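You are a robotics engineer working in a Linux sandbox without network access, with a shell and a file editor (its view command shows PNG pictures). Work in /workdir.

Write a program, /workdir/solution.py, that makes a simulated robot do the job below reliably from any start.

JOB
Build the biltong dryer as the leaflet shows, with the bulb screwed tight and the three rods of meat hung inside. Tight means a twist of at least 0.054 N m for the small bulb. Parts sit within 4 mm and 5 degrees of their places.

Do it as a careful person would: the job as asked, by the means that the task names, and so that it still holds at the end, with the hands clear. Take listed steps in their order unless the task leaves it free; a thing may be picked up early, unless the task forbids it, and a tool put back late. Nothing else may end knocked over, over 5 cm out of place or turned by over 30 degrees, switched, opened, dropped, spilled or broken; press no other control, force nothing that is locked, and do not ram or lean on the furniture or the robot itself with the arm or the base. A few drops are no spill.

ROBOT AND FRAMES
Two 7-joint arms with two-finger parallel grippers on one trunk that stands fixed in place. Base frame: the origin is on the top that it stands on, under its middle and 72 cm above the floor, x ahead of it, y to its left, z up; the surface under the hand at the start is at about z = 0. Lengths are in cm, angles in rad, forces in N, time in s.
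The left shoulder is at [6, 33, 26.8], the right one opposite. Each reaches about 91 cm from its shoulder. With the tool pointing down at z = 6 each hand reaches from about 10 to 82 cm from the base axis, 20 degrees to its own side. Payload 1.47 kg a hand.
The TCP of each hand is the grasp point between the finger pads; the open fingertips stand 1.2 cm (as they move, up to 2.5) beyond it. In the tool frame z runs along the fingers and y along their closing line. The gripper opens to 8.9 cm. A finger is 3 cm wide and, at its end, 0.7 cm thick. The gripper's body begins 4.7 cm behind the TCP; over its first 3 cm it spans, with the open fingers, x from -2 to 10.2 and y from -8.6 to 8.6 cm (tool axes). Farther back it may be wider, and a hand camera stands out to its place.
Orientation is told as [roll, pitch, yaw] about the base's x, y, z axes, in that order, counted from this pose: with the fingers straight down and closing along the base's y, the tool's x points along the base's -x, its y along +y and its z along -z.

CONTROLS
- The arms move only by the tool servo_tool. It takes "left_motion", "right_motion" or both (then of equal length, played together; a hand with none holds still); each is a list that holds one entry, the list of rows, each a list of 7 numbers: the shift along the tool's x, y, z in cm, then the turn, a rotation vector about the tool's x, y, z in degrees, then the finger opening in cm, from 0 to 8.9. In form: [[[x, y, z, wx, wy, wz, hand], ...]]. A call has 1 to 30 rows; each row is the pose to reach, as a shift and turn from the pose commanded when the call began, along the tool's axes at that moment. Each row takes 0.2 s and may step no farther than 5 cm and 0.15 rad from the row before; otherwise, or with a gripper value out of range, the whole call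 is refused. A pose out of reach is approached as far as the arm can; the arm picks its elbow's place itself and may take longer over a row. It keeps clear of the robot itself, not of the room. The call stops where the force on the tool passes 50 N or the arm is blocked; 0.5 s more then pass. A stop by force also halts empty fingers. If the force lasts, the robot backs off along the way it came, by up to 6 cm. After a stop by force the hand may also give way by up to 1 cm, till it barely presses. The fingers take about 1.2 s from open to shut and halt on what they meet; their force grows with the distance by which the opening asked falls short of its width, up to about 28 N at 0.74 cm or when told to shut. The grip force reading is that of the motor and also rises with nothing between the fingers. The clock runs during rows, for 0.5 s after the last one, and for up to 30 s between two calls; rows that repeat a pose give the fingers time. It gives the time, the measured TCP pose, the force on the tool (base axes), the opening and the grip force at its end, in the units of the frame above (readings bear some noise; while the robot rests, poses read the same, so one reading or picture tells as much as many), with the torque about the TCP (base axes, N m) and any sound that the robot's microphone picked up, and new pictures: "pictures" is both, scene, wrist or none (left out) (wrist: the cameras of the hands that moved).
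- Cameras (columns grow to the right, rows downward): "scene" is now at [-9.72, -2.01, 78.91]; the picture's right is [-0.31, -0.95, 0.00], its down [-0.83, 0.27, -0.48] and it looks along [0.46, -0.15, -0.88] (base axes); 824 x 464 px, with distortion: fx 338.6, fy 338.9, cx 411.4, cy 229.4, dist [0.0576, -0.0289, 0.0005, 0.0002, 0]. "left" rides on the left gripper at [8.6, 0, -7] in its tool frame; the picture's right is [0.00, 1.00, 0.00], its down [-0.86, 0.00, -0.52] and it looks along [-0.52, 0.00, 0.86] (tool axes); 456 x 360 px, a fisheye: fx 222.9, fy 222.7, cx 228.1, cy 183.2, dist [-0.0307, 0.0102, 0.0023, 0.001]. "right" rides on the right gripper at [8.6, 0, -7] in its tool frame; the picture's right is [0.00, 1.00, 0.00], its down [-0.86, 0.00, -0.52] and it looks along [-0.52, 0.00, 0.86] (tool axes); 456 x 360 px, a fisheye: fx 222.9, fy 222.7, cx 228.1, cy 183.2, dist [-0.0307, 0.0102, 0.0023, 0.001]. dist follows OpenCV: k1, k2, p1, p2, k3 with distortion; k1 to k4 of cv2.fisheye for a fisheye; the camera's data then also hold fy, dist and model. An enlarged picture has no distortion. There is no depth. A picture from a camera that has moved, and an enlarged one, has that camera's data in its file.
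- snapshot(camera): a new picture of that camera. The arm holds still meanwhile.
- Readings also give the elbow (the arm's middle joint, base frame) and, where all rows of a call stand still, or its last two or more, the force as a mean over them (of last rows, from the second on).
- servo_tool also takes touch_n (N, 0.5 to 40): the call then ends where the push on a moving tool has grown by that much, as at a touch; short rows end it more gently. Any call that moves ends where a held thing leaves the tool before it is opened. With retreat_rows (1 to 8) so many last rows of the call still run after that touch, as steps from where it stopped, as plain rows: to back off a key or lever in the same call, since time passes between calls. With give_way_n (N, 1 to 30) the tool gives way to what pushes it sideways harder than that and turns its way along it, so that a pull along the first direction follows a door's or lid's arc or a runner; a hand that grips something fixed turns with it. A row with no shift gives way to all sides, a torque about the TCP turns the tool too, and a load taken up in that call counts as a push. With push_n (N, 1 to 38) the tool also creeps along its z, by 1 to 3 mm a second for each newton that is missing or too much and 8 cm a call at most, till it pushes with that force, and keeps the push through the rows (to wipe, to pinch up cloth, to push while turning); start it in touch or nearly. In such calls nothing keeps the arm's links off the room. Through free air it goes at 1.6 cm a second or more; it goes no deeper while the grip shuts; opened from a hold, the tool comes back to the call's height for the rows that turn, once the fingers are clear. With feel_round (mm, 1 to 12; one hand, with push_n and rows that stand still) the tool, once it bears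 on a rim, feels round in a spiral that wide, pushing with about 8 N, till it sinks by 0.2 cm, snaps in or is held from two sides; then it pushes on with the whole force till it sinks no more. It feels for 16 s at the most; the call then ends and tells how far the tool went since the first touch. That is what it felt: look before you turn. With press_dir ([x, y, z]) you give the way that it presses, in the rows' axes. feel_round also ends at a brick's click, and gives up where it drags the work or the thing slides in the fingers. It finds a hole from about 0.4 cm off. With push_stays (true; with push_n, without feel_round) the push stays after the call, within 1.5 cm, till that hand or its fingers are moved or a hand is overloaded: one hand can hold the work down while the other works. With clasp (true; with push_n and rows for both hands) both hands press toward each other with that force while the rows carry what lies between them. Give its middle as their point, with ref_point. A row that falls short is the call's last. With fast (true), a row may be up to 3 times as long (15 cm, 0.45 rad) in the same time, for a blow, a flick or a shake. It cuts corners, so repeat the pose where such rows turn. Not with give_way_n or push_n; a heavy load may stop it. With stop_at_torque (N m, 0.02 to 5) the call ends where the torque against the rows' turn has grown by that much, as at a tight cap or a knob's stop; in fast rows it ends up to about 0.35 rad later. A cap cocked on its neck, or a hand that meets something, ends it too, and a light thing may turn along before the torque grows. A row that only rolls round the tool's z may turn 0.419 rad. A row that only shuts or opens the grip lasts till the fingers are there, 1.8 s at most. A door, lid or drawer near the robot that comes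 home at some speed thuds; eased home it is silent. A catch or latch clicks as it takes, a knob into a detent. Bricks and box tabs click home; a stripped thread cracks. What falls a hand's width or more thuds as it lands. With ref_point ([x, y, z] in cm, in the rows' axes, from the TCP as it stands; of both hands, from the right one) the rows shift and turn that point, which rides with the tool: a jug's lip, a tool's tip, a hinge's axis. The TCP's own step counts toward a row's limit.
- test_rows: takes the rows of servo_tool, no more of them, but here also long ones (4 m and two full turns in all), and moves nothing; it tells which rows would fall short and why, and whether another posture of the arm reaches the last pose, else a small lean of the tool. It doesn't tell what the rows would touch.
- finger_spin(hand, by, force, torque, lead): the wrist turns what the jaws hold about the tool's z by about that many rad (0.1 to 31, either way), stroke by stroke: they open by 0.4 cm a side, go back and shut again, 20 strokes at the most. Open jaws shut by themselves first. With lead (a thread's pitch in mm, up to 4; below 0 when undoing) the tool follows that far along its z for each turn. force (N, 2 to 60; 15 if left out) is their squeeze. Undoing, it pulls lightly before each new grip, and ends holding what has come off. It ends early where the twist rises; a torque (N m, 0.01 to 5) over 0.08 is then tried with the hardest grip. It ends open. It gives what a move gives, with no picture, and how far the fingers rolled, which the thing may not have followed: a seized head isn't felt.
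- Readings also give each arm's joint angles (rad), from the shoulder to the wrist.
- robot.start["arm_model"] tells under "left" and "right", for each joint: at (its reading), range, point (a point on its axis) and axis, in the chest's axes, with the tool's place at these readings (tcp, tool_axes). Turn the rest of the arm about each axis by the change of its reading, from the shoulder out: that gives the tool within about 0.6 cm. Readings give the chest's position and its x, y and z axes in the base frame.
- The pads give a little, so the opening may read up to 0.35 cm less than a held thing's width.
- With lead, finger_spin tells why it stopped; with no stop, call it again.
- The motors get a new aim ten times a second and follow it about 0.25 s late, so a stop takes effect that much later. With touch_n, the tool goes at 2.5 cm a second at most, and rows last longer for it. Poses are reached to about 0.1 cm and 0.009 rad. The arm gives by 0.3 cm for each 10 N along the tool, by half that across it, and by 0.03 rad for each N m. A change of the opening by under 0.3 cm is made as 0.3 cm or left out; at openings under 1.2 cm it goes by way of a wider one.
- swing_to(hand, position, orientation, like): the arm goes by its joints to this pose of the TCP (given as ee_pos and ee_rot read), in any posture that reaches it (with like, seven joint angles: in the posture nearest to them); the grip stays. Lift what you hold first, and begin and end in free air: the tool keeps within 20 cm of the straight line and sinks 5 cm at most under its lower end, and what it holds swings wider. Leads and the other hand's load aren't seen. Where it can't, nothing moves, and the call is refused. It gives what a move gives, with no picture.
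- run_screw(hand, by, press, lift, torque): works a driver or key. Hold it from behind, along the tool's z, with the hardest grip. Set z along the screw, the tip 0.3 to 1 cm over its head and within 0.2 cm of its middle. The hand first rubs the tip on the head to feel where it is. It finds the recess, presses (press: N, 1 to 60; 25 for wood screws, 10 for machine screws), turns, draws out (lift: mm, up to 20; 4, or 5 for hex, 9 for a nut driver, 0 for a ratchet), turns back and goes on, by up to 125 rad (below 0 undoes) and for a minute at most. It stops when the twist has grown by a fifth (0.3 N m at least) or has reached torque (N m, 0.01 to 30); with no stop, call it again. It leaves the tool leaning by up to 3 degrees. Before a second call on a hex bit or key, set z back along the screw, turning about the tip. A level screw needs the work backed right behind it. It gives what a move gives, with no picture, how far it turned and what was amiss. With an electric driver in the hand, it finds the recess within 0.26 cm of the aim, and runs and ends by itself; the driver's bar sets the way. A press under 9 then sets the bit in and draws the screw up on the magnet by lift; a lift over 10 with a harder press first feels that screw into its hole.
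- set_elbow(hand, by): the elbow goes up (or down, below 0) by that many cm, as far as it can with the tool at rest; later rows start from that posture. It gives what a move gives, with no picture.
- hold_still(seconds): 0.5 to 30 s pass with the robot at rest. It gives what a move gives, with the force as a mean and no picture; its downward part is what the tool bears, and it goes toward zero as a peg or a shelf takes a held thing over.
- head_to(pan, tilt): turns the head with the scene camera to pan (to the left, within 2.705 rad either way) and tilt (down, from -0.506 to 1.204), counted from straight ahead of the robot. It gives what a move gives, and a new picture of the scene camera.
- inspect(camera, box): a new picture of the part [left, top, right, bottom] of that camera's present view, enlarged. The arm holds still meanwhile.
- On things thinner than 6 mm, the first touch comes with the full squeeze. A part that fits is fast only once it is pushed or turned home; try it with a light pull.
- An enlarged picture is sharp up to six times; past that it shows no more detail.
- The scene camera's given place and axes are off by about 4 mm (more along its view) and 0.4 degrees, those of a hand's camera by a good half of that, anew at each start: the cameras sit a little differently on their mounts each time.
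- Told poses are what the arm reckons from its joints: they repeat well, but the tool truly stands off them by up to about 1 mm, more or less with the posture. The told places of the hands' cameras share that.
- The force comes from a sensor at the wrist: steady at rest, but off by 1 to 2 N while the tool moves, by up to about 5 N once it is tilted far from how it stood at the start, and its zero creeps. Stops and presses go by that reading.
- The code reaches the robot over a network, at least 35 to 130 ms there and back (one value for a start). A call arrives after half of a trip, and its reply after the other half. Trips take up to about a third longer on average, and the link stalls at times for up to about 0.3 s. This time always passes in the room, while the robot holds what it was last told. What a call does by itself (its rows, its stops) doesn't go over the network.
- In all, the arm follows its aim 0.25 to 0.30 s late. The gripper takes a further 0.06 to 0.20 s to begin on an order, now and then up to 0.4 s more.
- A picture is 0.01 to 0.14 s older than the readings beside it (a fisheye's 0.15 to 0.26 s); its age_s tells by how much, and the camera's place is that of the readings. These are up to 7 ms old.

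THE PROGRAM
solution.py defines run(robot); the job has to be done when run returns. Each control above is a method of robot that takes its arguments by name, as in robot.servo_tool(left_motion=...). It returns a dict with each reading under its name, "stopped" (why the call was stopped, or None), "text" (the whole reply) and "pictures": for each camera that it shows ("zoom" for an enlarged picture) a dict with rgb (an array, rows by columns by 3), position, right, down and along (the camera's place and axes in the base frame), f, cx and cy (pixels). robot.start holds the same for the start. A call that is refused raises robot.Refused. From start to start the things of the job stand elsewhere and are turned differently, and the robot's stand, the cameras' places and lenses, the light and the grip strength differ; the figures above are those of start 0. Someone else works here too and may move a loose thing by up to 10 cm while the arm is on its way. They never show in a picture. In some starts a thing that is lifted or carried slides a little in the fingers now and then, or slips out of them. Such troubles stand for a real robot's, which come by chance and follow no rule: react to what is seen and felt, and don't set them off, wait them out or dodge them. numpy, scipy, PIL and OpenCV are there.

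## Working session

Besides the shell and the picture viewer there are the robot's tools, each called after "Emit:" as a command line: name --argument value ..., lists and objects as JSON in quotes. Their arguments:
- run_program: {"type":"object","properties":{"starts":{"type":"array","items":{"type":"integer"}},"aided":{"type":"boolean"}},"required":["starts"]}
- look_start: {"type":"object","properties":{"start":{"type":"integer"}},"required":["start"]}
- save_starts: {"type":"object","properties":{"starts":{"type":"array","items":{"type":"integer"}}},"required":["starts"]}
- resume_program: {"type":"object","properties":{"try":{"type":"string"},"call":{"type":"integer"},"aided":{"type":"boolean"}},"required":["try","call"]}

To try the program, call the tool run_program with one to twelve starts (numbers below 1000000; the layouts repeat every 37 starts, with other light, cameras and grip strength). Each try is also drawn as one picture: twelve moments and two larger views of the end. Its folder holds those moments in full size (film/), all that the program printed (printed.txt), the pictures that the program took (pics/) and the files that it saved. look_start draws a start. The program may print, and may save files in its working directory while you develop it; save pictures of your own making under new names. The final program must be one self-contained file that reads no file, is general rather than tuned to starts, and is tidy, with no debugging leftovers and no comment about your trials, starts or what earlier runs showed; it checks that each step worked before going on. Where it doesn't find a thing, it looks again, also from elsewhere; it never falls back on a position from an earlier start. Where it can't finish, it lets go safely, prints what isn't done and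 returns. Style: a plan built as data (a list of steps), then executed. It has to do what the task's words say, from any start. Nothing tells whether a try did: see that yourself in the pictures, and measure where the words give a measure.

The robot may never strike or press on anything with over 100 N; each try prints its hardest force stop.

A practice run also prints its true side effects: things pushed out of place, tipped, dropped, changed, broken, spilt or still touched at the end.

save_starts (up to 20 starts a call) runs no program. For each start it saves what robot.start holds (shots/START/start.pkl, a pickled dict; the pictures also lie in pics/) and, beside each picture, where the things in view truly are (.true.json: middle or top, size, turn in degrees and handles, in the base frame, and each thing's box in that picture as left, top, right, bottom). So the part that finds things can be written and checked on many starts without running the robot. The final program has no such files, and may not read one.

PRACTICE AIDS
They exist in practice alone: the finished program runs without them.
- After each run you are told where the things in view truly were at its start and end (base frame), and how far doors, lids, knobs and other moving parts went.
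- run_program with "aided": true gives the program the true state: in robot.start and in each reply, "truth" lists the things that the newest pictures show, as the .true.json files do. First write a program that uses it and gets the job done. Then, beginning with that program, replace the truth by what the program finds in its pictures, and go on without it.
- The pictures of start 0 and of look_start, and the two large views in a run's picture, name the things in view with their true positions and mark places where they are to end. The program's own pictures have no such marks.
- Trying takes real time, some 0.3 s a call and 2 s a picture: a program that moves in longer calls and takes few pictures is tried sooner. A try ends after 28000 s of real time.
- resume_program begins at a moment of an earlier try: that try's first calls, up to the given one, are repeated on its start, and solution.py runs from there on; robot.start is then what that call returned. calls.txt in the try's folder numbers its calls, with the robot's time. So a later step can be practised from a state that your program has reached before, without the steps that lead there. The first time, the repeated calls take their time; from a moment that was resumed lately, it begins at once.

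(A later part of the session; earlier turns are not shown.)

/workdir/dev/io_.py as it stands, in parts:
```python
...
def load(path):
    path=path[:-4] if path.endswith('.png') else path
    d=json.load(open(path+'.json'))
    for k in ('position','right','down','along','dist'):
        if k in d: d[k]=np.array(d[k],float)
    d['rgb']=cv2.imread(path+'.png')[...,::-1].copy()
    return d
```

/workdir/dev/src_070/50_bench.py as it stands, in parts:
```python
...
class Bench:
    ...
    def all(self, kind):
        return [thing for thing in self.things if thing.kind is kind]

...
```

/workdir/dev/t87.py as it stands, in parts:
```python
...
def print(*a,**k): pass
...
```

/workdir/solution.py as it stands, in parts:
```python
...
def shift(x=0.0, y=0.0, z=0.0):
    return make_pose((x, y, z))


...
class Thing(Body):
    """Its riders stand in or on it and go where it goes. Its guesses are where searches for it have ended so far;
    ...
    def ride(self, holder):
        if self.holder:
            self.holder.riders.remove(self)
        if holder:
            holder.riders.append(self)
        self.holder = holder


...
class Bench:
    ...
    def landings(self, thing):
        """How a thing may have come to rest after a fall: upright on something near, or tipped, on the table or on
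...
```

View /workdir/pics/a.png

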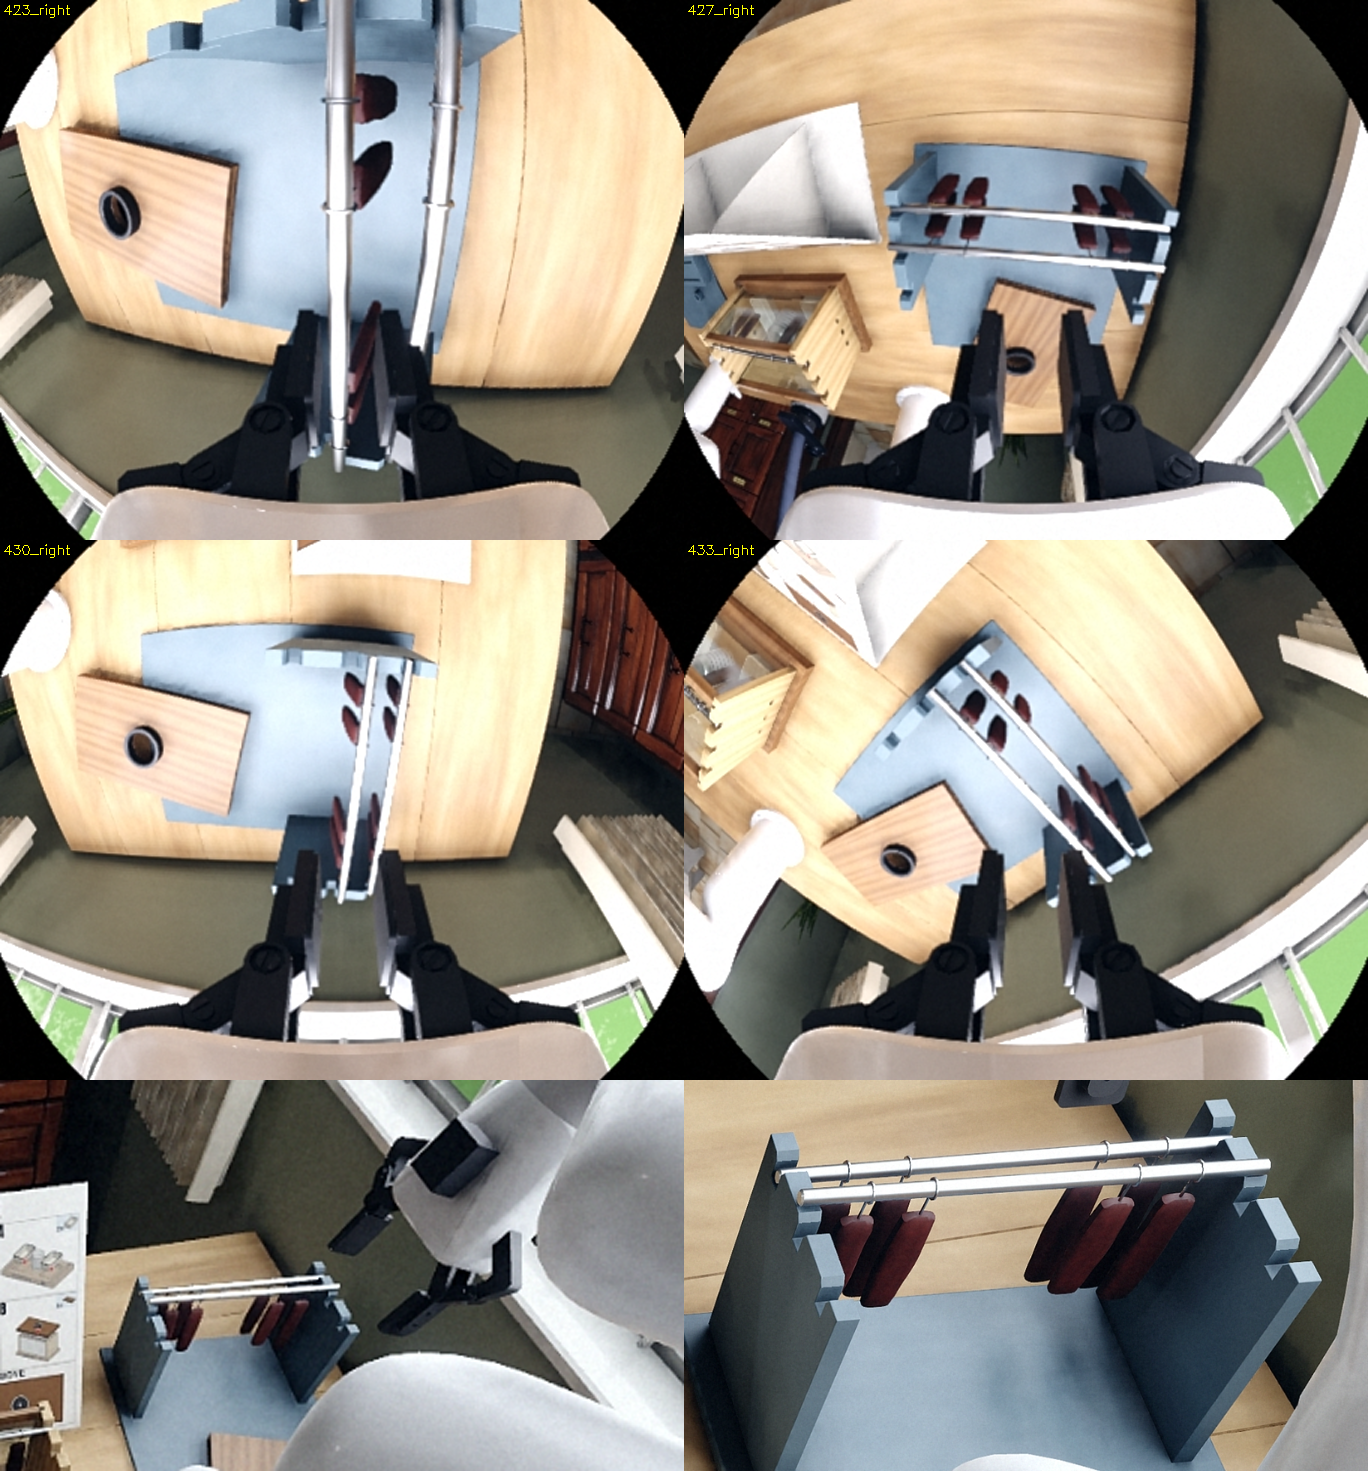

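```bash
cd /workdir; cat src/30_seeing.py
```

```text
# ---------------------------------------------------------------- fitting shapes to pictures

NEAR = (0.12, 0.08, 0.05, 0.03, 0.0, 0.0)
WIDE = (0.6, 0.45, 0.3, 0.2) + NEAR
FIXED = (0,) * 6
HOP = (0.3, 0.3, 0.4, 0.08, 0.08, 0.04)
PERFECT = 0.85


class Estimate:
    """A pose that a fit may adjust. Spread is its doubt along and about its own axes; 0 holds an axis fixed."""

    def __init__(self, pose, spread=FIXED):
        self.pose = pose
        self.doubt(spread)

    def doubt(self, spread):
        self.prior, self.spread = self.pose, np.array(spread, float)


class Body(Estimate):
    def __init__(self, shape, pose, spread=FIXED):
        super().__init__(pose, spread)
        self.shape = shape

    def placed(self):
        return [(self.pose, solid) for solid in self.shape.solids]


class Picture:
    """The camera's true pose is the told one, corrected by its mount and by the slack of this one standpoint."""

    def __init__(self, data, mount, slack=None, screens=()):
        self.data, self.mount, self.screens = data, mount, list(screens)
        self.slack = slack or Estimate(np.eye(4))
        axes = Rotation.from_matrix(np.array([data['right'], data['down'], data['along']]).T).as_matrix()
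        self.told = make_pose(data['position'], axes)
        self.rgb = np.asarray(data['rgb'], np.float32)
        self.smoothed = {}

    @property
    def pose(self):
        return self.told @ self.mount.pose @ self.slack.pose

    def pixels(self, local):
        """Pixels of points in the camera's axes."""
        data, depth = self.data, np.maximum(local[..., 2], 1e-3)
        x, y = local[..., 0] / depth, local[..., 1] / depth
        if data.get('model') == 'fisheye':
            radius = np.maximum(np.hypot(x, y), 1e-9)
            angle = np.arctan(radius)
            scale = angle * np.polyval(np.r_[data['dist'][::-1], 1], angle ** 2) / radius
            x, y = x * scale, y * scale
        elif data.get('model') == 'radial':
            k1, k2, p1, p2, k3 = data['dist']
            square = np.minimum(x * x + y * y, 2.5)
            scale = np.polyval([k3, k2, k1, 1], square)
            x, y = (x * scale + 2 * p1 * x * y + p2 * (square + 2 * x * x),
                    y * scale + 2 * p2 * x * y + p1 * (square + 2 * y * y))
        columns, rows = data['f'] * x + data['cx'], data.get('fy', data['f']) * y + data['cy']
        return np.stack([columns, rows], axis=-1) - PIXEL_ORIGIN

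    def project(self, points):
        return self.pixels(apply(inverse(self.pose), points))

    def within(self, pixels, margin=3):
        rows, columns = self.rgb.shape[:2]
        inside = ((pixels > margin) & (pixels < (columns - margin, rows - margin))).all(axis=-1)
        if self.data.get('model') == 'fisheye':
            inside &= np.linalg.norm(pixels - (self.data['cx'], self.data['cy']), axis=-1) < 0.49 * columns
        return inside

    def shows(self, points, solids=()):
        eye = self.pose[:3, 3]
        seen, rays = self.within(self.project(points)), unit(points - eye)
        for pose, solid in itertools.chain(self.screens, solids):
            middle = apply(pose, solid.middle) - eye
            near = np.flatnonzero(seen & ((rays @ middle) ** 2 > middle @ middle - solid.radius ** 2))
            if len(near) and not solid.glass:
                back = inverse(pose)
                seen[near] = ~solid.hides(apply(back, points[near]), apply(back, eye))
        return seen

    def sample(self, pixels, blur=0.6):
        blur = round(blur * 2) / 2
        if blur not in self.smoothed:
            self.smoothed[blur] = cv2.GaussianBlur(self.rgb, (0, 0), blur)
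        grid = pixels.reshape(len(pixels), -1, 2).astype(np.float32)
        values = cv2.remap(self.smoothed[blur], grid, None, cv2.INTER_LINEAR, borderMode=cv2.BORDER_REPLICATE)
        return values.reshape(*pixels.shape[:-1], 3)


class Trace:
    """The edge pieces of one body in one picture, and how they move across themselves with the poses."""

    def __init__(self, body, picture, solids):
        self.body, self.picture = body, picture
        to_camera = inverse(picture.pose) @ body.pose
        middles, halves = body.shape.edges(inverse(to_camera)[:3, 3])
        span = picture.project(apply(body.pose, middles + halves)) - picture.project(apply(body.pose, middles - halves))
        keep = picture.shows(apply(body.pose, middles), solids) & (np.linalg.norm(span, axis=1) > 1.2)
        self.points, self.span = middles[keep], span[keep]
        local = apply(to_camera, self.points)
        self.pixels = picture.pixels(local)
        self.normal = unit(self.span[:, ::-1] * (1, -1))
        slope = np.stack([((picture.pixels(local + step) - self.pixels) * self.normal).sum(axis=1)
                          for step in np.eye(3) * 1e-3], axis=1) / 1e-3
        own = slope @ to_camera[:3, :3]
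        self.by_body = np.hstack([own, np.cross(self.points, own)])
        self.by_camera = -np.hstack([slope, np.cross(local, slope)])
        self.scale = np.linalg.norm(slope, axis=1)
        self.noise = np.hypot(0.35, 0.025 * self.scale)

    def profiles(self, reach, step):
        """Offsets across the pieces (px) and the picture's edge strength there, from 0 to 1."""
        count = math.ceil(reach / step) + 2
        offsets = np.arange(-count, count + 1) * step
        along = np.linspace(-0.4, 0.4, 7)[None, None, :, None] * self.span[:, None, None, :]
        across = offsets[None, :, None, None] * self.normal[:, None, None, :]
        colour = self.picture.sample(self.pixels[:, None, None, :] + across + along, max(0.6, 0.7 * step)).mean(axis=2)
        change = np.linalg.norm(colour[:, 2:] - colour[:, :-2], axis=2) / (2 * step) * max(1.0, step)
        change *= 160 / (colour[:, 1:-1].mean(axis=2) + 60)
        return offsets[1:-1], change ** 2 / (change ** 2 + FAINT_EDGE ** 2) * (0.75 + 0.25 * change / (change + 25))

    def match(self, reach):
        """For each piece the offset (px) of the likeliest edge within about reach cm, and its strength."""
        width = np.maximum(reach * self.scale, 2 * self.noise)
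        step = max(0.5, float(np.median(width)) / 8)
        offsets, strength = self.profiles(2 * float(np.percentile(width, 80)), step)
        before, at, after = strength[:, :-2], strength[:, 1:-1], strength[:, 2:]
        peak = (at >= before) & (at > after)
        place = offsets[1:-1] + step * 0.5 * (before - after) / np.minimum(before - 2 * at + after, -1e-9)
        best = np.argmax(peak * at * np.exp(-0.5 * (np.where(peak, place, 0) / width[:, None]) ** 2), axis=1)
        rows = np.arange(len(best))
        return np.where(peak, place, 0)[rows, best], (peak * at)[rows, best], width


def traces(bodies, pictures, scenery=()):
    solids = [entry for body in (*bodies, *scenery) for entry in body.placed()]
    found = [Trace(body, picture, solids) for body in bodies for picture in pictures]
    return [trace for trace in found if len(trace.points)]


def adjust(bodies, pictures, scenery=(), reaches=NEAR):
    """Moves every free estimate so that the bodies' edges lie on the pictures' edges."""
    free = {id(e): e for e in (*bodies, *(p.mount for p in pictures), *(p.slack for p in pictures)) if e.spread.any()}
    column = {key: 6 * k for k, key in enumerate(free)}
    if not free:
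        return
    stiffness = np.concatenate([1 / np.maximum(e.spread, 1e-6) ** 2 for e in free.values()])
    for reach in reaches:
        equations = []
        for trace in traces(bodies, pictures, scenery):
            slope = np.zeros((len(trace.points), len(stiffness)))
            for estimate, part in ((trace.body, trace.by_body), (trace.picture.mount, trace.by_camera),
                                   (trace.picture.slack, trace.by_camera)):
                if id(estimate) in column:
                    slope[:, column[id(estimate)]:column[id(estimate)] + 6] = part
            equations.append((slope, *trace.match(reach), trace.noise))
        if not equations:
            return
        slope, offset, strength, width, noise = map(np.concatenate, zip(*equations))
        pull = np.concatenate([difference(e.pose, e.prior) for e in free.values()])
        change = np.zeros(len(stiffness))
        for tight in (1.0, 0.7, 0.5, 0.5):
            miss = (offset - slope @ change) / np.maximum(width * tight, noise)
            weight = strength / (1 + miss ** 2 / 2) ** 2 / (2 * noise) ** 2
            change = np.linalg.solve(slope.T @ (slope * weight[:, None]) + np.diag(stiffness),
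                                     slope.T @ (weight * offset) + stiffness * pull)
        for key, estimate in free.items():
            estimate.pose = nudged(estimate.pose, change[column[key]:column[key] + 6])


def support(body, pictures, scenery=()):
    """The share of the body's edge pieces in view that lie on an edge, and their number."""
    hits = []
    for trace in traces([body], pictures, scenery):
        offset, strength, _ = trace.match(0.0)
        hits += list((np.abs(offset) < 1.6 * trace.noise) & (strength > 0.35))
    return (float(np.mean(hits)) if hits else 0.0), len(hits)


def likely_changes(found, spans, count):
    """The changes within the spans that put most pieces on edges, best first."""
    steps = 11 if np.count_nonzero(spans) > 2 else 16
    axes = [np.linspace(-span, span, 2 * steps + 1) if span else [0.0] for span in spans]
    grid = np.stack(np.meshgrid(*axes, indexing='ij'), axis=-1)
    score = np.zeros(grid.shape[:-1])
    for trace in found:
        slope = trace.by_body
        travel = np.abs(slope) @ spans
        step = max(0.7, float(np.median(travel)) / steps / 3)
        offsets, strength = trace.profiles(min(float(travel.max()), 60 * step), step)
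        strength = ndimage.uniform_filter1d(ndimage.maximum_filter1d(strength, 3, axis=1), 3, axis=1)
        moved = grid.astype(np.float32) @ slope.T.astype(np.float32)
        index = np.clip(np.rint((moved - offsets[0]) / step), 0, len(offsets) - 1)
        score += strength[np.arange(len(slope)), index.astype(int)].sum(axis=-1)
    peaks = np.flatnonzero(score == ndimage.maximum_filter(score, 3))
    return grid.reshape(-1, 6)[peaks[np.argsort(-score.ravel()[peaks])[:count]]]


def locate(body, pictures, spans, scenery=(), tries=3, hops=16):
    """Searches round the body's pose, up to the spans along its own axes, and fits it. From the best fit it hops
    about at random, so as not to stay on the wrong one of two edges that run close together. Returns the support."""
    spans, start, dice = np.array(spans, float), body.pose, np.random.default_rng(0)

    def fit(pose, reaches):
        body.pose = pose
        adjust([body], pictures, scenery, reaches)
        share, pieces = support(body, pictures, scenery)
        share *= pieces / (pieces + 12)
        moved = np.abs(difference(start, body.pose))[spans > 0] / spans[spans > 0]
        return share - 0.04 * min(1.0, np.linalg.norm(moved)), share, body.pose

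    found = traces([body], pictures, scenery)
    changes = likely_changes(found, spans, tries) if found else []
    best = max((fit(nudged(start, change), NEAR) for change in (np.zeros(6), *changes)), key=lambda result: result[0])
    for _ in range(hops):
        if best[1] < PERFECT:
            result = fit(nudged(best[2], dice.normal(size=6) * np.minimum(body.spread, HOP)), WIDE[2:])
            best = result if result[0] > best[0] + 0.015 else best
    _, share, body.pose = best
    return share


class TopView:
    """The pictures laid on the level z: their colours, and their edges as strength and twice the direction."""

    def __init__(self, pictures, solids, xs, ys, z):
        points = np.stack(np.broadcast_arrays(xs[:, None], ys[None, :], z), axis=-1)
        self.layers, self.views, edges = [], np.full(points.shape[:2], 0.5), 0j
        for picture in pictures:
            rays = picture.pose[:3, 3] - points
            seen = unit(rays)[..., 2] > 0.55
            seen[seen] = picture.shows(points[seen], solids)
            if seen.any():
                per_cell = picture.data['f'] * (xs[1] - xs[0]) / np.median(np.linalg.norm(rays[seen], axis=1))
                colour = picture.sample(picture.project(points), max(0.6, 0.4 * per_cell))
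                along_x, along_y = np.gradient(colour, axis=(0, 1))
                change = ((along_y - 1j * along_x) ** 2).sum(axis=2) * (160 / (colour.mean(axis=2) + 60)) ** 2
                edges = edges + seen * change / (np.abs(change) + CLEAR_EDGE ** 2)
                cool = (colour[..., 2] - colour[..., 0]) / (colour[..., 2] + colour[..., 0] + 10)
                self.layers.append((seen, cool[seen]))
                self.views += seen
        self.edges = (edges / self.views).astype(np.complex64)

    def tinted(self, tint):
        inside = np.zeros(self.views.shape)
        for seen, cool in self.layers:
            inside[seen] += np.clip(0.5 + np.minimum(cool - tint[0], tint[1] - cool) / 0.06, 0, 1)
        return (inside / self.views).astype(np.float32)


def search(shape, pictures, scenery, area, floor, turns, attitudes=(), earlier=()):
    """Scores and poses at which the shape's upper side fits the pictures best, upright or in one of the attitudes.
    Upright, it repeats so often in a full turn. Tipped, it gains little from edges that earlier pictures show too."""
    radius = max(np.linalg.norm(apply(attitude, shape.corners)[:, :2], axis=1).max()
                 for attitude in (np.eye(4), *attitudes))
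    cell = 0.3 if radius < 8 else 0.5
    rim = math.ceil(radius / cell) + 1
    xs, ys = (np.arange(low - rim * cell, high + rim * cell, cell) for low, high in area)
    rows, columns = len(xs) - 2 * rim, len(ys) - 2 * rim
    solids = [entry for body in scenery for entry in body.placed()]
    view = functools.cache(lambda z: TopView(pictures, solids, xs, ys, floor + z))
    new_edges = functools.cache(lambda z: view(z).edges - 0.9 * TopView(earlier, solids, xs, ys, floor + z).edges)
    tinted = functools.cache(lambda z, tint: view(z).tinted(tint))

    def under(field, point, spin):
        place = complex(*point[:2]) * spin / cell
        return field[rim + round(place.real):, rim + round(place.imag):][:rows, :columns]

    def spots(attitude, repeats, count):
        middles, halves = shape.edges(apply(inverse(attitude), (0, 0, 1e4)))
        middles, halves = apply(attitude, middles), unit(halves @ attitude[:3, :3].T)
        level = np.abs(halves[:, 2]) < 0.8
        edges_at = new_edges if tipped(attitude) else lambda z: view(z).edges
        pieces = [(edges_at(round(2 * point[2]) / 2), point, complex(*unit(half[:2])))
                  for point, half in zip(middles[level], halves[level])]
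        patches = [(tint, apply(attitude, point)) for tint, point in shape.patches]
        best, best_yaw = np.zeros((rows, columns)), np.zeros((rows, columns))
        for yaw in np.arange(0, 2 * PI / repeats, 1.5 * cell / radius) if repeats else [0.0]:
            spin = np.exp(1j * yaw)
            edges = sum(under(field, point, spin) * complex(direction * spin).conjugate() ** 2
                        for field, point, direction in pieces).real / len(pieces)
            colours = sum(under(tinted(round(point[2]), tint), point, spin) for tint, point in patches) / len(patches)
            best_yaw[edges * colours > best] = yaw
            best = np.maximum(best, edges * colours)
        peaks = np.argwhere((best == ndimage.maximum_filter(best, 7)) & (best > 0))
        return [(best[i, j], shift(xs[rim + i], ys[rim + j], floor) @ turn(z=best_yaw[i, j]) @ attitude)
                for i, j in sorted(peaks, key=lambda peak: -best[tuple(peak)])[:count]]

    wanted = [(np.eye(4), turns, 10)] + [(attitude, 1, 6 if tipped(attitude) else 2) for attitude in attitudes]
    return [spot for arguments in wanted for spot in spots(*arguments)]
```

```bash
cd /workdir; grep -h -o "the [a-z ]* slipped from" runs/*/printed.txt | sort | uniq -c; grep -l "rod slipped" runs/*/printed.txt | while read f; do echo "== $f"; grep -v "^   \|^  take\|^calib" $f | grep -A6 "rod slipped" | cut -c1-220; grep "^SLIP rod" $f; done; ls -d runs/*/ | wc -l
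```

```text
     18 the dish slipped from
     34 the end board slipped from
      4 the fan slipped from
      3 the guard slipped from
      8 the lid slipped from
     21 the pane slipped from
      1 the rod slipped from
== runs/070_start158/printed.txt
hang the near rod in its notches: the rod slipped from the fingers
hang the near rod in its notches: the rod was not where it had been
Stopped: the rod is nowhere to be seen. Not done: hang the near rod in its notches; hang the middle rod in its notches; put on the lid; set the fan in the collar.
281
```

```bash
cd /workdir; cat dev/body.py dev/body_lost.py dev/y.sh dev/fake.py dev/ed.py; cat src/00_head.py; sed -n 1,20p src/27_kit.py
```

```text
FIRST, LAST, STATE = %s, %s, %r
class _Counter:
    def __init__(s, robot): s._r = robot; s.n = 0; s.start = robot.start; s.Refused = robot.Refused
    def __getattr__(s, k):
        f = getattr(s._r, k)
        def g(**kw):
            s.n += 1; return f(**kw)
        return g
def _dump(b, name):
    import sys
    ids = {id(t): k for k, t in enumerate(b.things)}
    st = dict(things=[(t.kind.name, t.pose, t.built, ids.get(id(t.holder))) for t in b.things], wall=b.wall, calls=b.robot.n, start=b.robot.start, told=b.scene.told,
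              mounts=[c.mount.pose for c in (b.scene, b.hands[0].camera, b.hands[1].camera)], hands=[(h.aim, h.opening, h.reply) for h in b.hands])
    _pickle.dump(st, open(name, 'wb'))
def _load(robot, name):
    st = _pickle.load(open(name, 'rb')); robot.start = st['start']; robot.n = st['calls']; b = Builder(robot)
    kinds = {k.name: k for k in (BASE, BULB, GUARD, DISH, BOARD, PANE, ROD, LID, FAN, LEAFLET, RACK, STAND)}
    for n, pose, place, _ in st['things']:
        t = Thing(kinds[n], pose); t.riders = []; t.built = place is not None and place is not False; b.things.append(t)
    for t, (_, _, _, h) in zip(b.things, st['things']):
        if h is not None: t.ride(b.things[h])
    b.base = b.all(BASE)[0]; b.wall = st['wall'] if 'wall' in st else st['room'][1][:, 1].max()
    for c, m in zip((b.scene, b.hands[0].camera, b.hands[1].camera), st['mounts']): c.mount.pose = m; c.mount.doubt(FIXED)
    for h, (aim, op, rep) in zip(b.hands, st['hands']): h.aim, h.opening = aim, op; h.read(rep)
    import os, glob
    folder = os.path.dirname(name); first = _pickle.load(open(sorted(glob.glob(folder + '/state_*.pkl'))[0], 'rb'))
    b.layout = [(t, Body(t.shape, o[1]).placed()) for t, o in zip(b.things, first['things'])]
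    for t in b.things: t.handled = t.built
    mount = dict(scene=b.scene.mount, left=b.hands[0].camera.mount, right=b.hands[1].camera.mount)
    for f in sorted(glob.glob(folder + '/shot_*.pkl'))[1:30]:
        s = _pickle.load(open(f, 'rb'))
        if s['tag']: break
        if s['data'].get('model') in ('fisheye', 'radial'): b.surveyed.append(Picture(s['data'], mount[s['camera']], None, [(p, Solid(c)) for p, c in s['screens']]))
    b.safe_height = 0.0; b.scene.told = st.get('told', b.scene.told)
    return b
def run(robot):
    import time
    robot = _Counter(robot)
    if STATE: b = _load(robot, '/workdir/runs/' + STATE + '/state_%%02d.pkl' %% FIRST)
    else:
        b = Builder(robot); b.survey()
        for t in b.things: print(' ',t.kind.name, where(t.pose))
    for k in range(FIRST, LAST):
        _dump(b, 'state_%%02d.pkl' %% k); print('== step', k, PLAN[k].name, 'calls', robot.n, 'cpu %%.0f' %% time.process_time(), [h.joints[2] for h in b.hands]); _TAG[0] = str(k)
        try: b.perform(PLAN[k])
        except GiveUp as e: print('GIVE UP', k, e); b.stand_back(); return
    _dump(b, 'state_%%02d.pkl' %% LAST); print('== end calls', robot.n)
    if LAST == len(PLAN): b.stand_back()
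def run(robot):
    now = robot.start; robot = _Counter(robot)
    b = _load(robot, '/workdir/runs/' + STATE + '/state_%02d.pkl' % FIRST)
    step = PLAN[FIRST]; thing = next(t for t in b.all(step.kind) if not t.built)
    for h in b.hands: h.read(now); h.aim = h.pose; h.opening = 0.0 if h.width < 1 else OPEN
    thing.ride(None); thing.home = thing.pose; thing.lost = thing.handled = True; thing.pose = shift(*LOST[:2], 0) @ turn(z=math.radians(LOST[2]))
    for k in range(FIRST, LAST):
        print('== step', k, PLAN[k].name, 'calls', robot.n); _TAG[0] = str(k)
        try: b.perform(PLAN[k])
        except GiveUp as e: print('GIVE UP', k, e); break
    b.stand_back()
#!/bin/bash
# experiment build: y.sh < body
cd /workdir; cat src/*.py dev/spy.py - > solution.py; python3 -m py_compile solution.py
exec(open('/workdir/dev/st.py').read())
def say(*a): pass
class Fake:
    Refused=RuntimeError
    def test_rows(s,**k): return {'text':'every row is in reach'}
def builder(run,k):
    st=pickle.load(open(f'/workdir/runs/{run}/state_{k:02d}.pkl','rb')); r=Fake(); r.start=st['start']; b=Builder(r)
    b.things=state(run,k); b.base=b.all(BASE)[0]; b.wall=st['wall'] if 'wall' in st else st['room'][1][:, 1].max()
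    for c, m in zip((b.scene, b.hands[0].camera, b.hands[1].camera), st['mounts']): c.mount.pose = m; c.mount.doubt(FIXED)
    for h,(aim,op,rep) in zip(b.hands,st['hands']): h.aim,h.opening=aim,op; h.read(rep)
    b.safe_height=0.0
    def park(h):
        x,y=b.base.pose[:2,3]+(0,35*h.outward); ahead=6+math.sqrt(max(28**2-(y-h.shoulder[1])**2,18**2))
        h.aim=h.pose=tool_pose((ahead,y,36),math.atan2(-35*h.outward,x-ahead),-0.35); h.elbow=np.array([0,40*h.outward,55.])
    b.park=park
    return b
def sub(f,a,b):
    s=open('/workdir/src/'+f).read(); assert s.count(a)==1,(f,a,s.count(a)); open('/workdir/src/'+f,'w').write(s.replace(a,b))
def span(f,a,b,new):
    s=open('/workdir/src/'+f).read(); assert s.count(a)==1,(f,a,s.count(a)); i=s.index(a); j=s.index(b,i) if b else len(s); open('/workdir/src/'+f,'w').write(s[:i]+new+s[j:])
"""Builds the biltong dryer. Lengths are in cm, angles in rad, forces in N."""
import copy
import functools
import itertools
import math
import time
from dataclasses import dataclass, replace

import cv2
import numpy as np
from scipy import ndimage
from scipy.spatial import ConvexHull
from scipy.spatial.transform import Rotation

PI = math.pi
ROW_TURN = 0.14
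OPEN = 8.9
PIXEL_ORIGIN = 0.25
FAINT_EDGE = 3.0
CLEAR_EDGE = 14.0



# ---------------------------------------------------------------- the kit's parts, each standing on z = 0

MAT = 0.7
DECK = 2.4
POCKET_Y, SLOT_Y, GROOVE, NOTCH = 6.8, 11.51, 5.5, 3.2
BOARD_TOP, NOTCH_DEPTH = 14.8, 1.4


def base_shape():
    shape = Shape(1.0)
    shape.box(7.58, 13.4, 0.1, DECK)
    shape.solids = [block(7.58, 13.4, 0, DECK - 0.25)]
    for side in (-1, 1):
        for y, half_x, half_y in ((POCKET_Y, 4.575, 2.875), (SLOT_Y, 6.55, 0.635)):
            shape.loop(rectangle(half_x + 0.2, half_y + 0.2, DECK, y=side * y))
            shape.loop(rectangle(half_x, half_y, DECK - 0.22, y=side * y), INWARD)
    shape.lathe((2.22, DECK), (2.22, 2.8), (2.08, 3.0))
    shape.lathe((1.3, 3.0), (1.3, 4.4))
    for radius, z, facing in ((2.22, DECK, SIDEWAYS), (2.22, 2.8, None), (1.3, 4.4, None), (0.84, 4.4, None)):
```

```bash
cd /workdir; cat > dev/t89.py <<'E'
import cv2,glob,sys,json,numpy as np
run,out=sys.argv[1:3]; ims=[]
for s in sys.argv[3:]:
    P=sorted(glob.glob(f'/workdir/runs/{run}_start{s}/pics/*.png'),key=lambda f:int(f.split('/')[-1].split('_')[0]))
    def high(f):
        if 'zoom' not in f: return False
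        d=json.load(open(f[:-4]+'.json')); d=d.get('camera',d) if isinstance(d.get('camera'),dict) else d
        return d['position'][2]>65 and d['position'][0]<5
    H=[high(f) for f in P]
    ks=[k for k in range(len(P)-4) if all(H[k:k+5])]
    f=P[ks[-1]+4]; a=cv2.resize(cv2.imread(f),(660,372),interpolation=cv2.INTER_AREA)
    cv2.putText(a,s+' '+f.split('/')[-1][:3],(4,22),0,.8,(0,0,255),2); ims.append(a)
if len(ims)%2: ims.append(ims[0]*0)
cv2.imwrite(out,np.vstack([np.hstack(ims[k:k+2]) for k in range(0,len(ims),2)]))
E
python3 dev/t89.py 070 pics/a.png 157 159 160 161 162 163; python3 dev/t89.py 070 pics/b.png 164 165 166 167 168
for s in $(seq 157 168); do echo "== $s"; cat runs/070_start$s/printed.txt | cut -c1-150; grep -c finger_spin runs/070_start$s/calls.txt; done
```

```text
== 157
set the right dish in its pocket: the dish slipped from the fingers
The dryer is built.
5
== 158
hang the near rod in its notches: the rod slipped from the fingers
hang the near rod in its notches: the rod was not where it had been
Stopped: the rod is nowhere to be seen. Not done: hang the near rod in its notches; hang the middle rod in its notches; put on the lid; set the fan in
5
== 159
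The dryer is built.
5
== 160
set the guard over the bulb: the guard was not where it had been
The dryer is built.
5
== 161
stand the left board in its slot: the end board slipped from the fingers
The dryer is built.
5
== 162
The dryer is built.
5
== 163
The dryer is built.
5
== 164
set the fan in the collar: the fan was not where it had been
The dryer is built.
5
== 165
The dryer is built.
5
== 166
set the left dish in its pocket: the dish slipped from the fingers
set the left dish in its pocket: the dish slipped from the fingers
The dryer is built.
5
== 167
The dryer is built.
5
== 168
set the left dish in its pocket: the dish was not where it had been
The dryer is built.
5
```

View /workdir/pics/a.png

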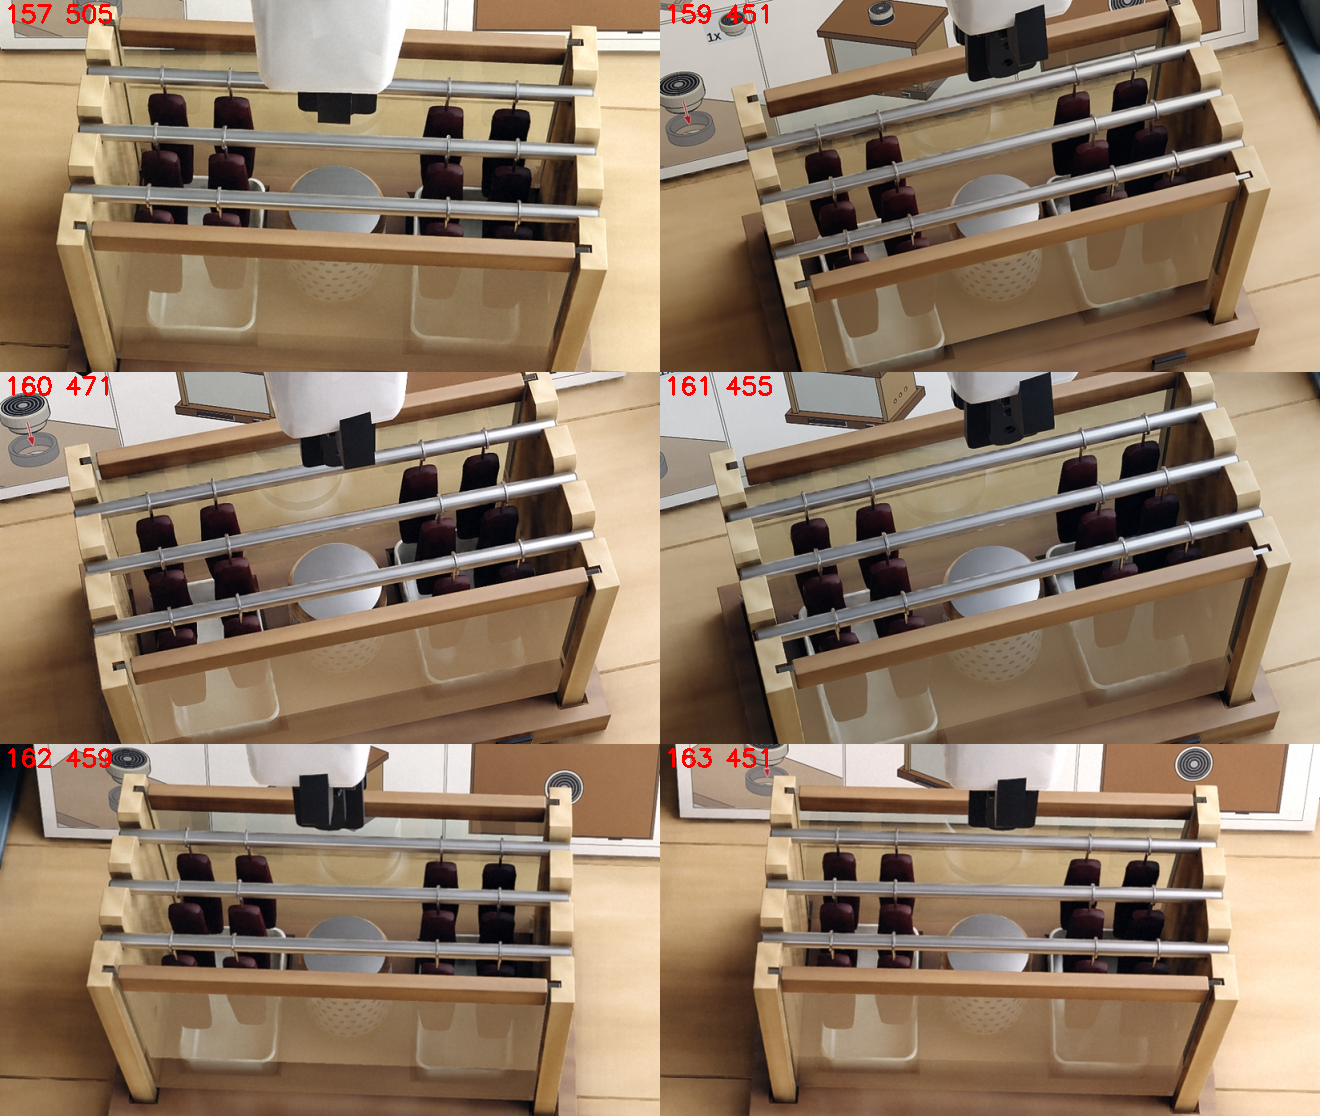

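View /workdir/pics/b.png

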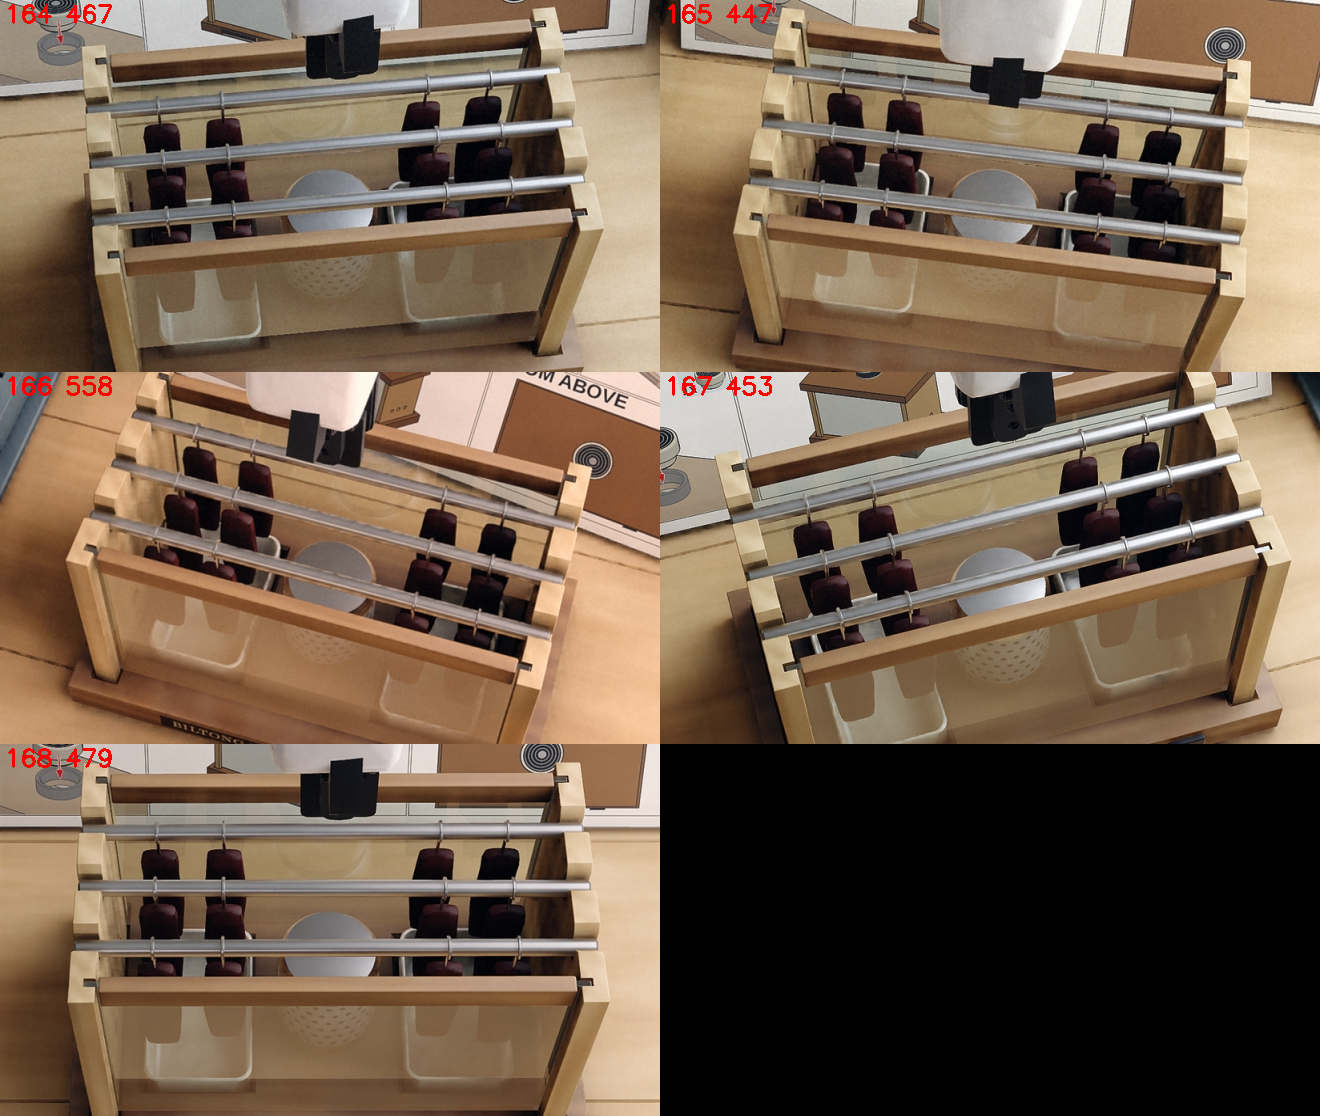

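```bash
cd /workdir; cmp solution.py runs/070_start168/solution.py && echo "identical to the file tried"; grep -n -i "open(\|pickle\|DBG\|truth\|/workdir\|imwrite\|imread" solution.py; grep -n "print(" solution.py; python3 - <<'E'
import solution as s, numpy as np
b=s.Bench.__new__(s.Bench)
stand=s.Thing(s.STAND,s.shift(39.6,-54.6,0)); b.things=stand.group
rod=stand.riders[1]; rod.ride(None)
print('heights tried for the rod:',[0]+[float(p[2,3]) for p in b.landings(rod)],' true: about',3.6+1.5)
E
```

```text
identical to the file tried
2021:        print(f'A {latest.kind.name} may still swing.')
2062:                print(f'{step.name}: {mishap}')
2077:                print(trouble)
2087:        print('The dryer is built.')
2089:        print(f'Stopped: {reason}. Not done: {"; ".join(step.name for step in steps)}.')
heights tried for the rod: [0, 2.0, 12.0, 14.0]  true: about 5.1
```

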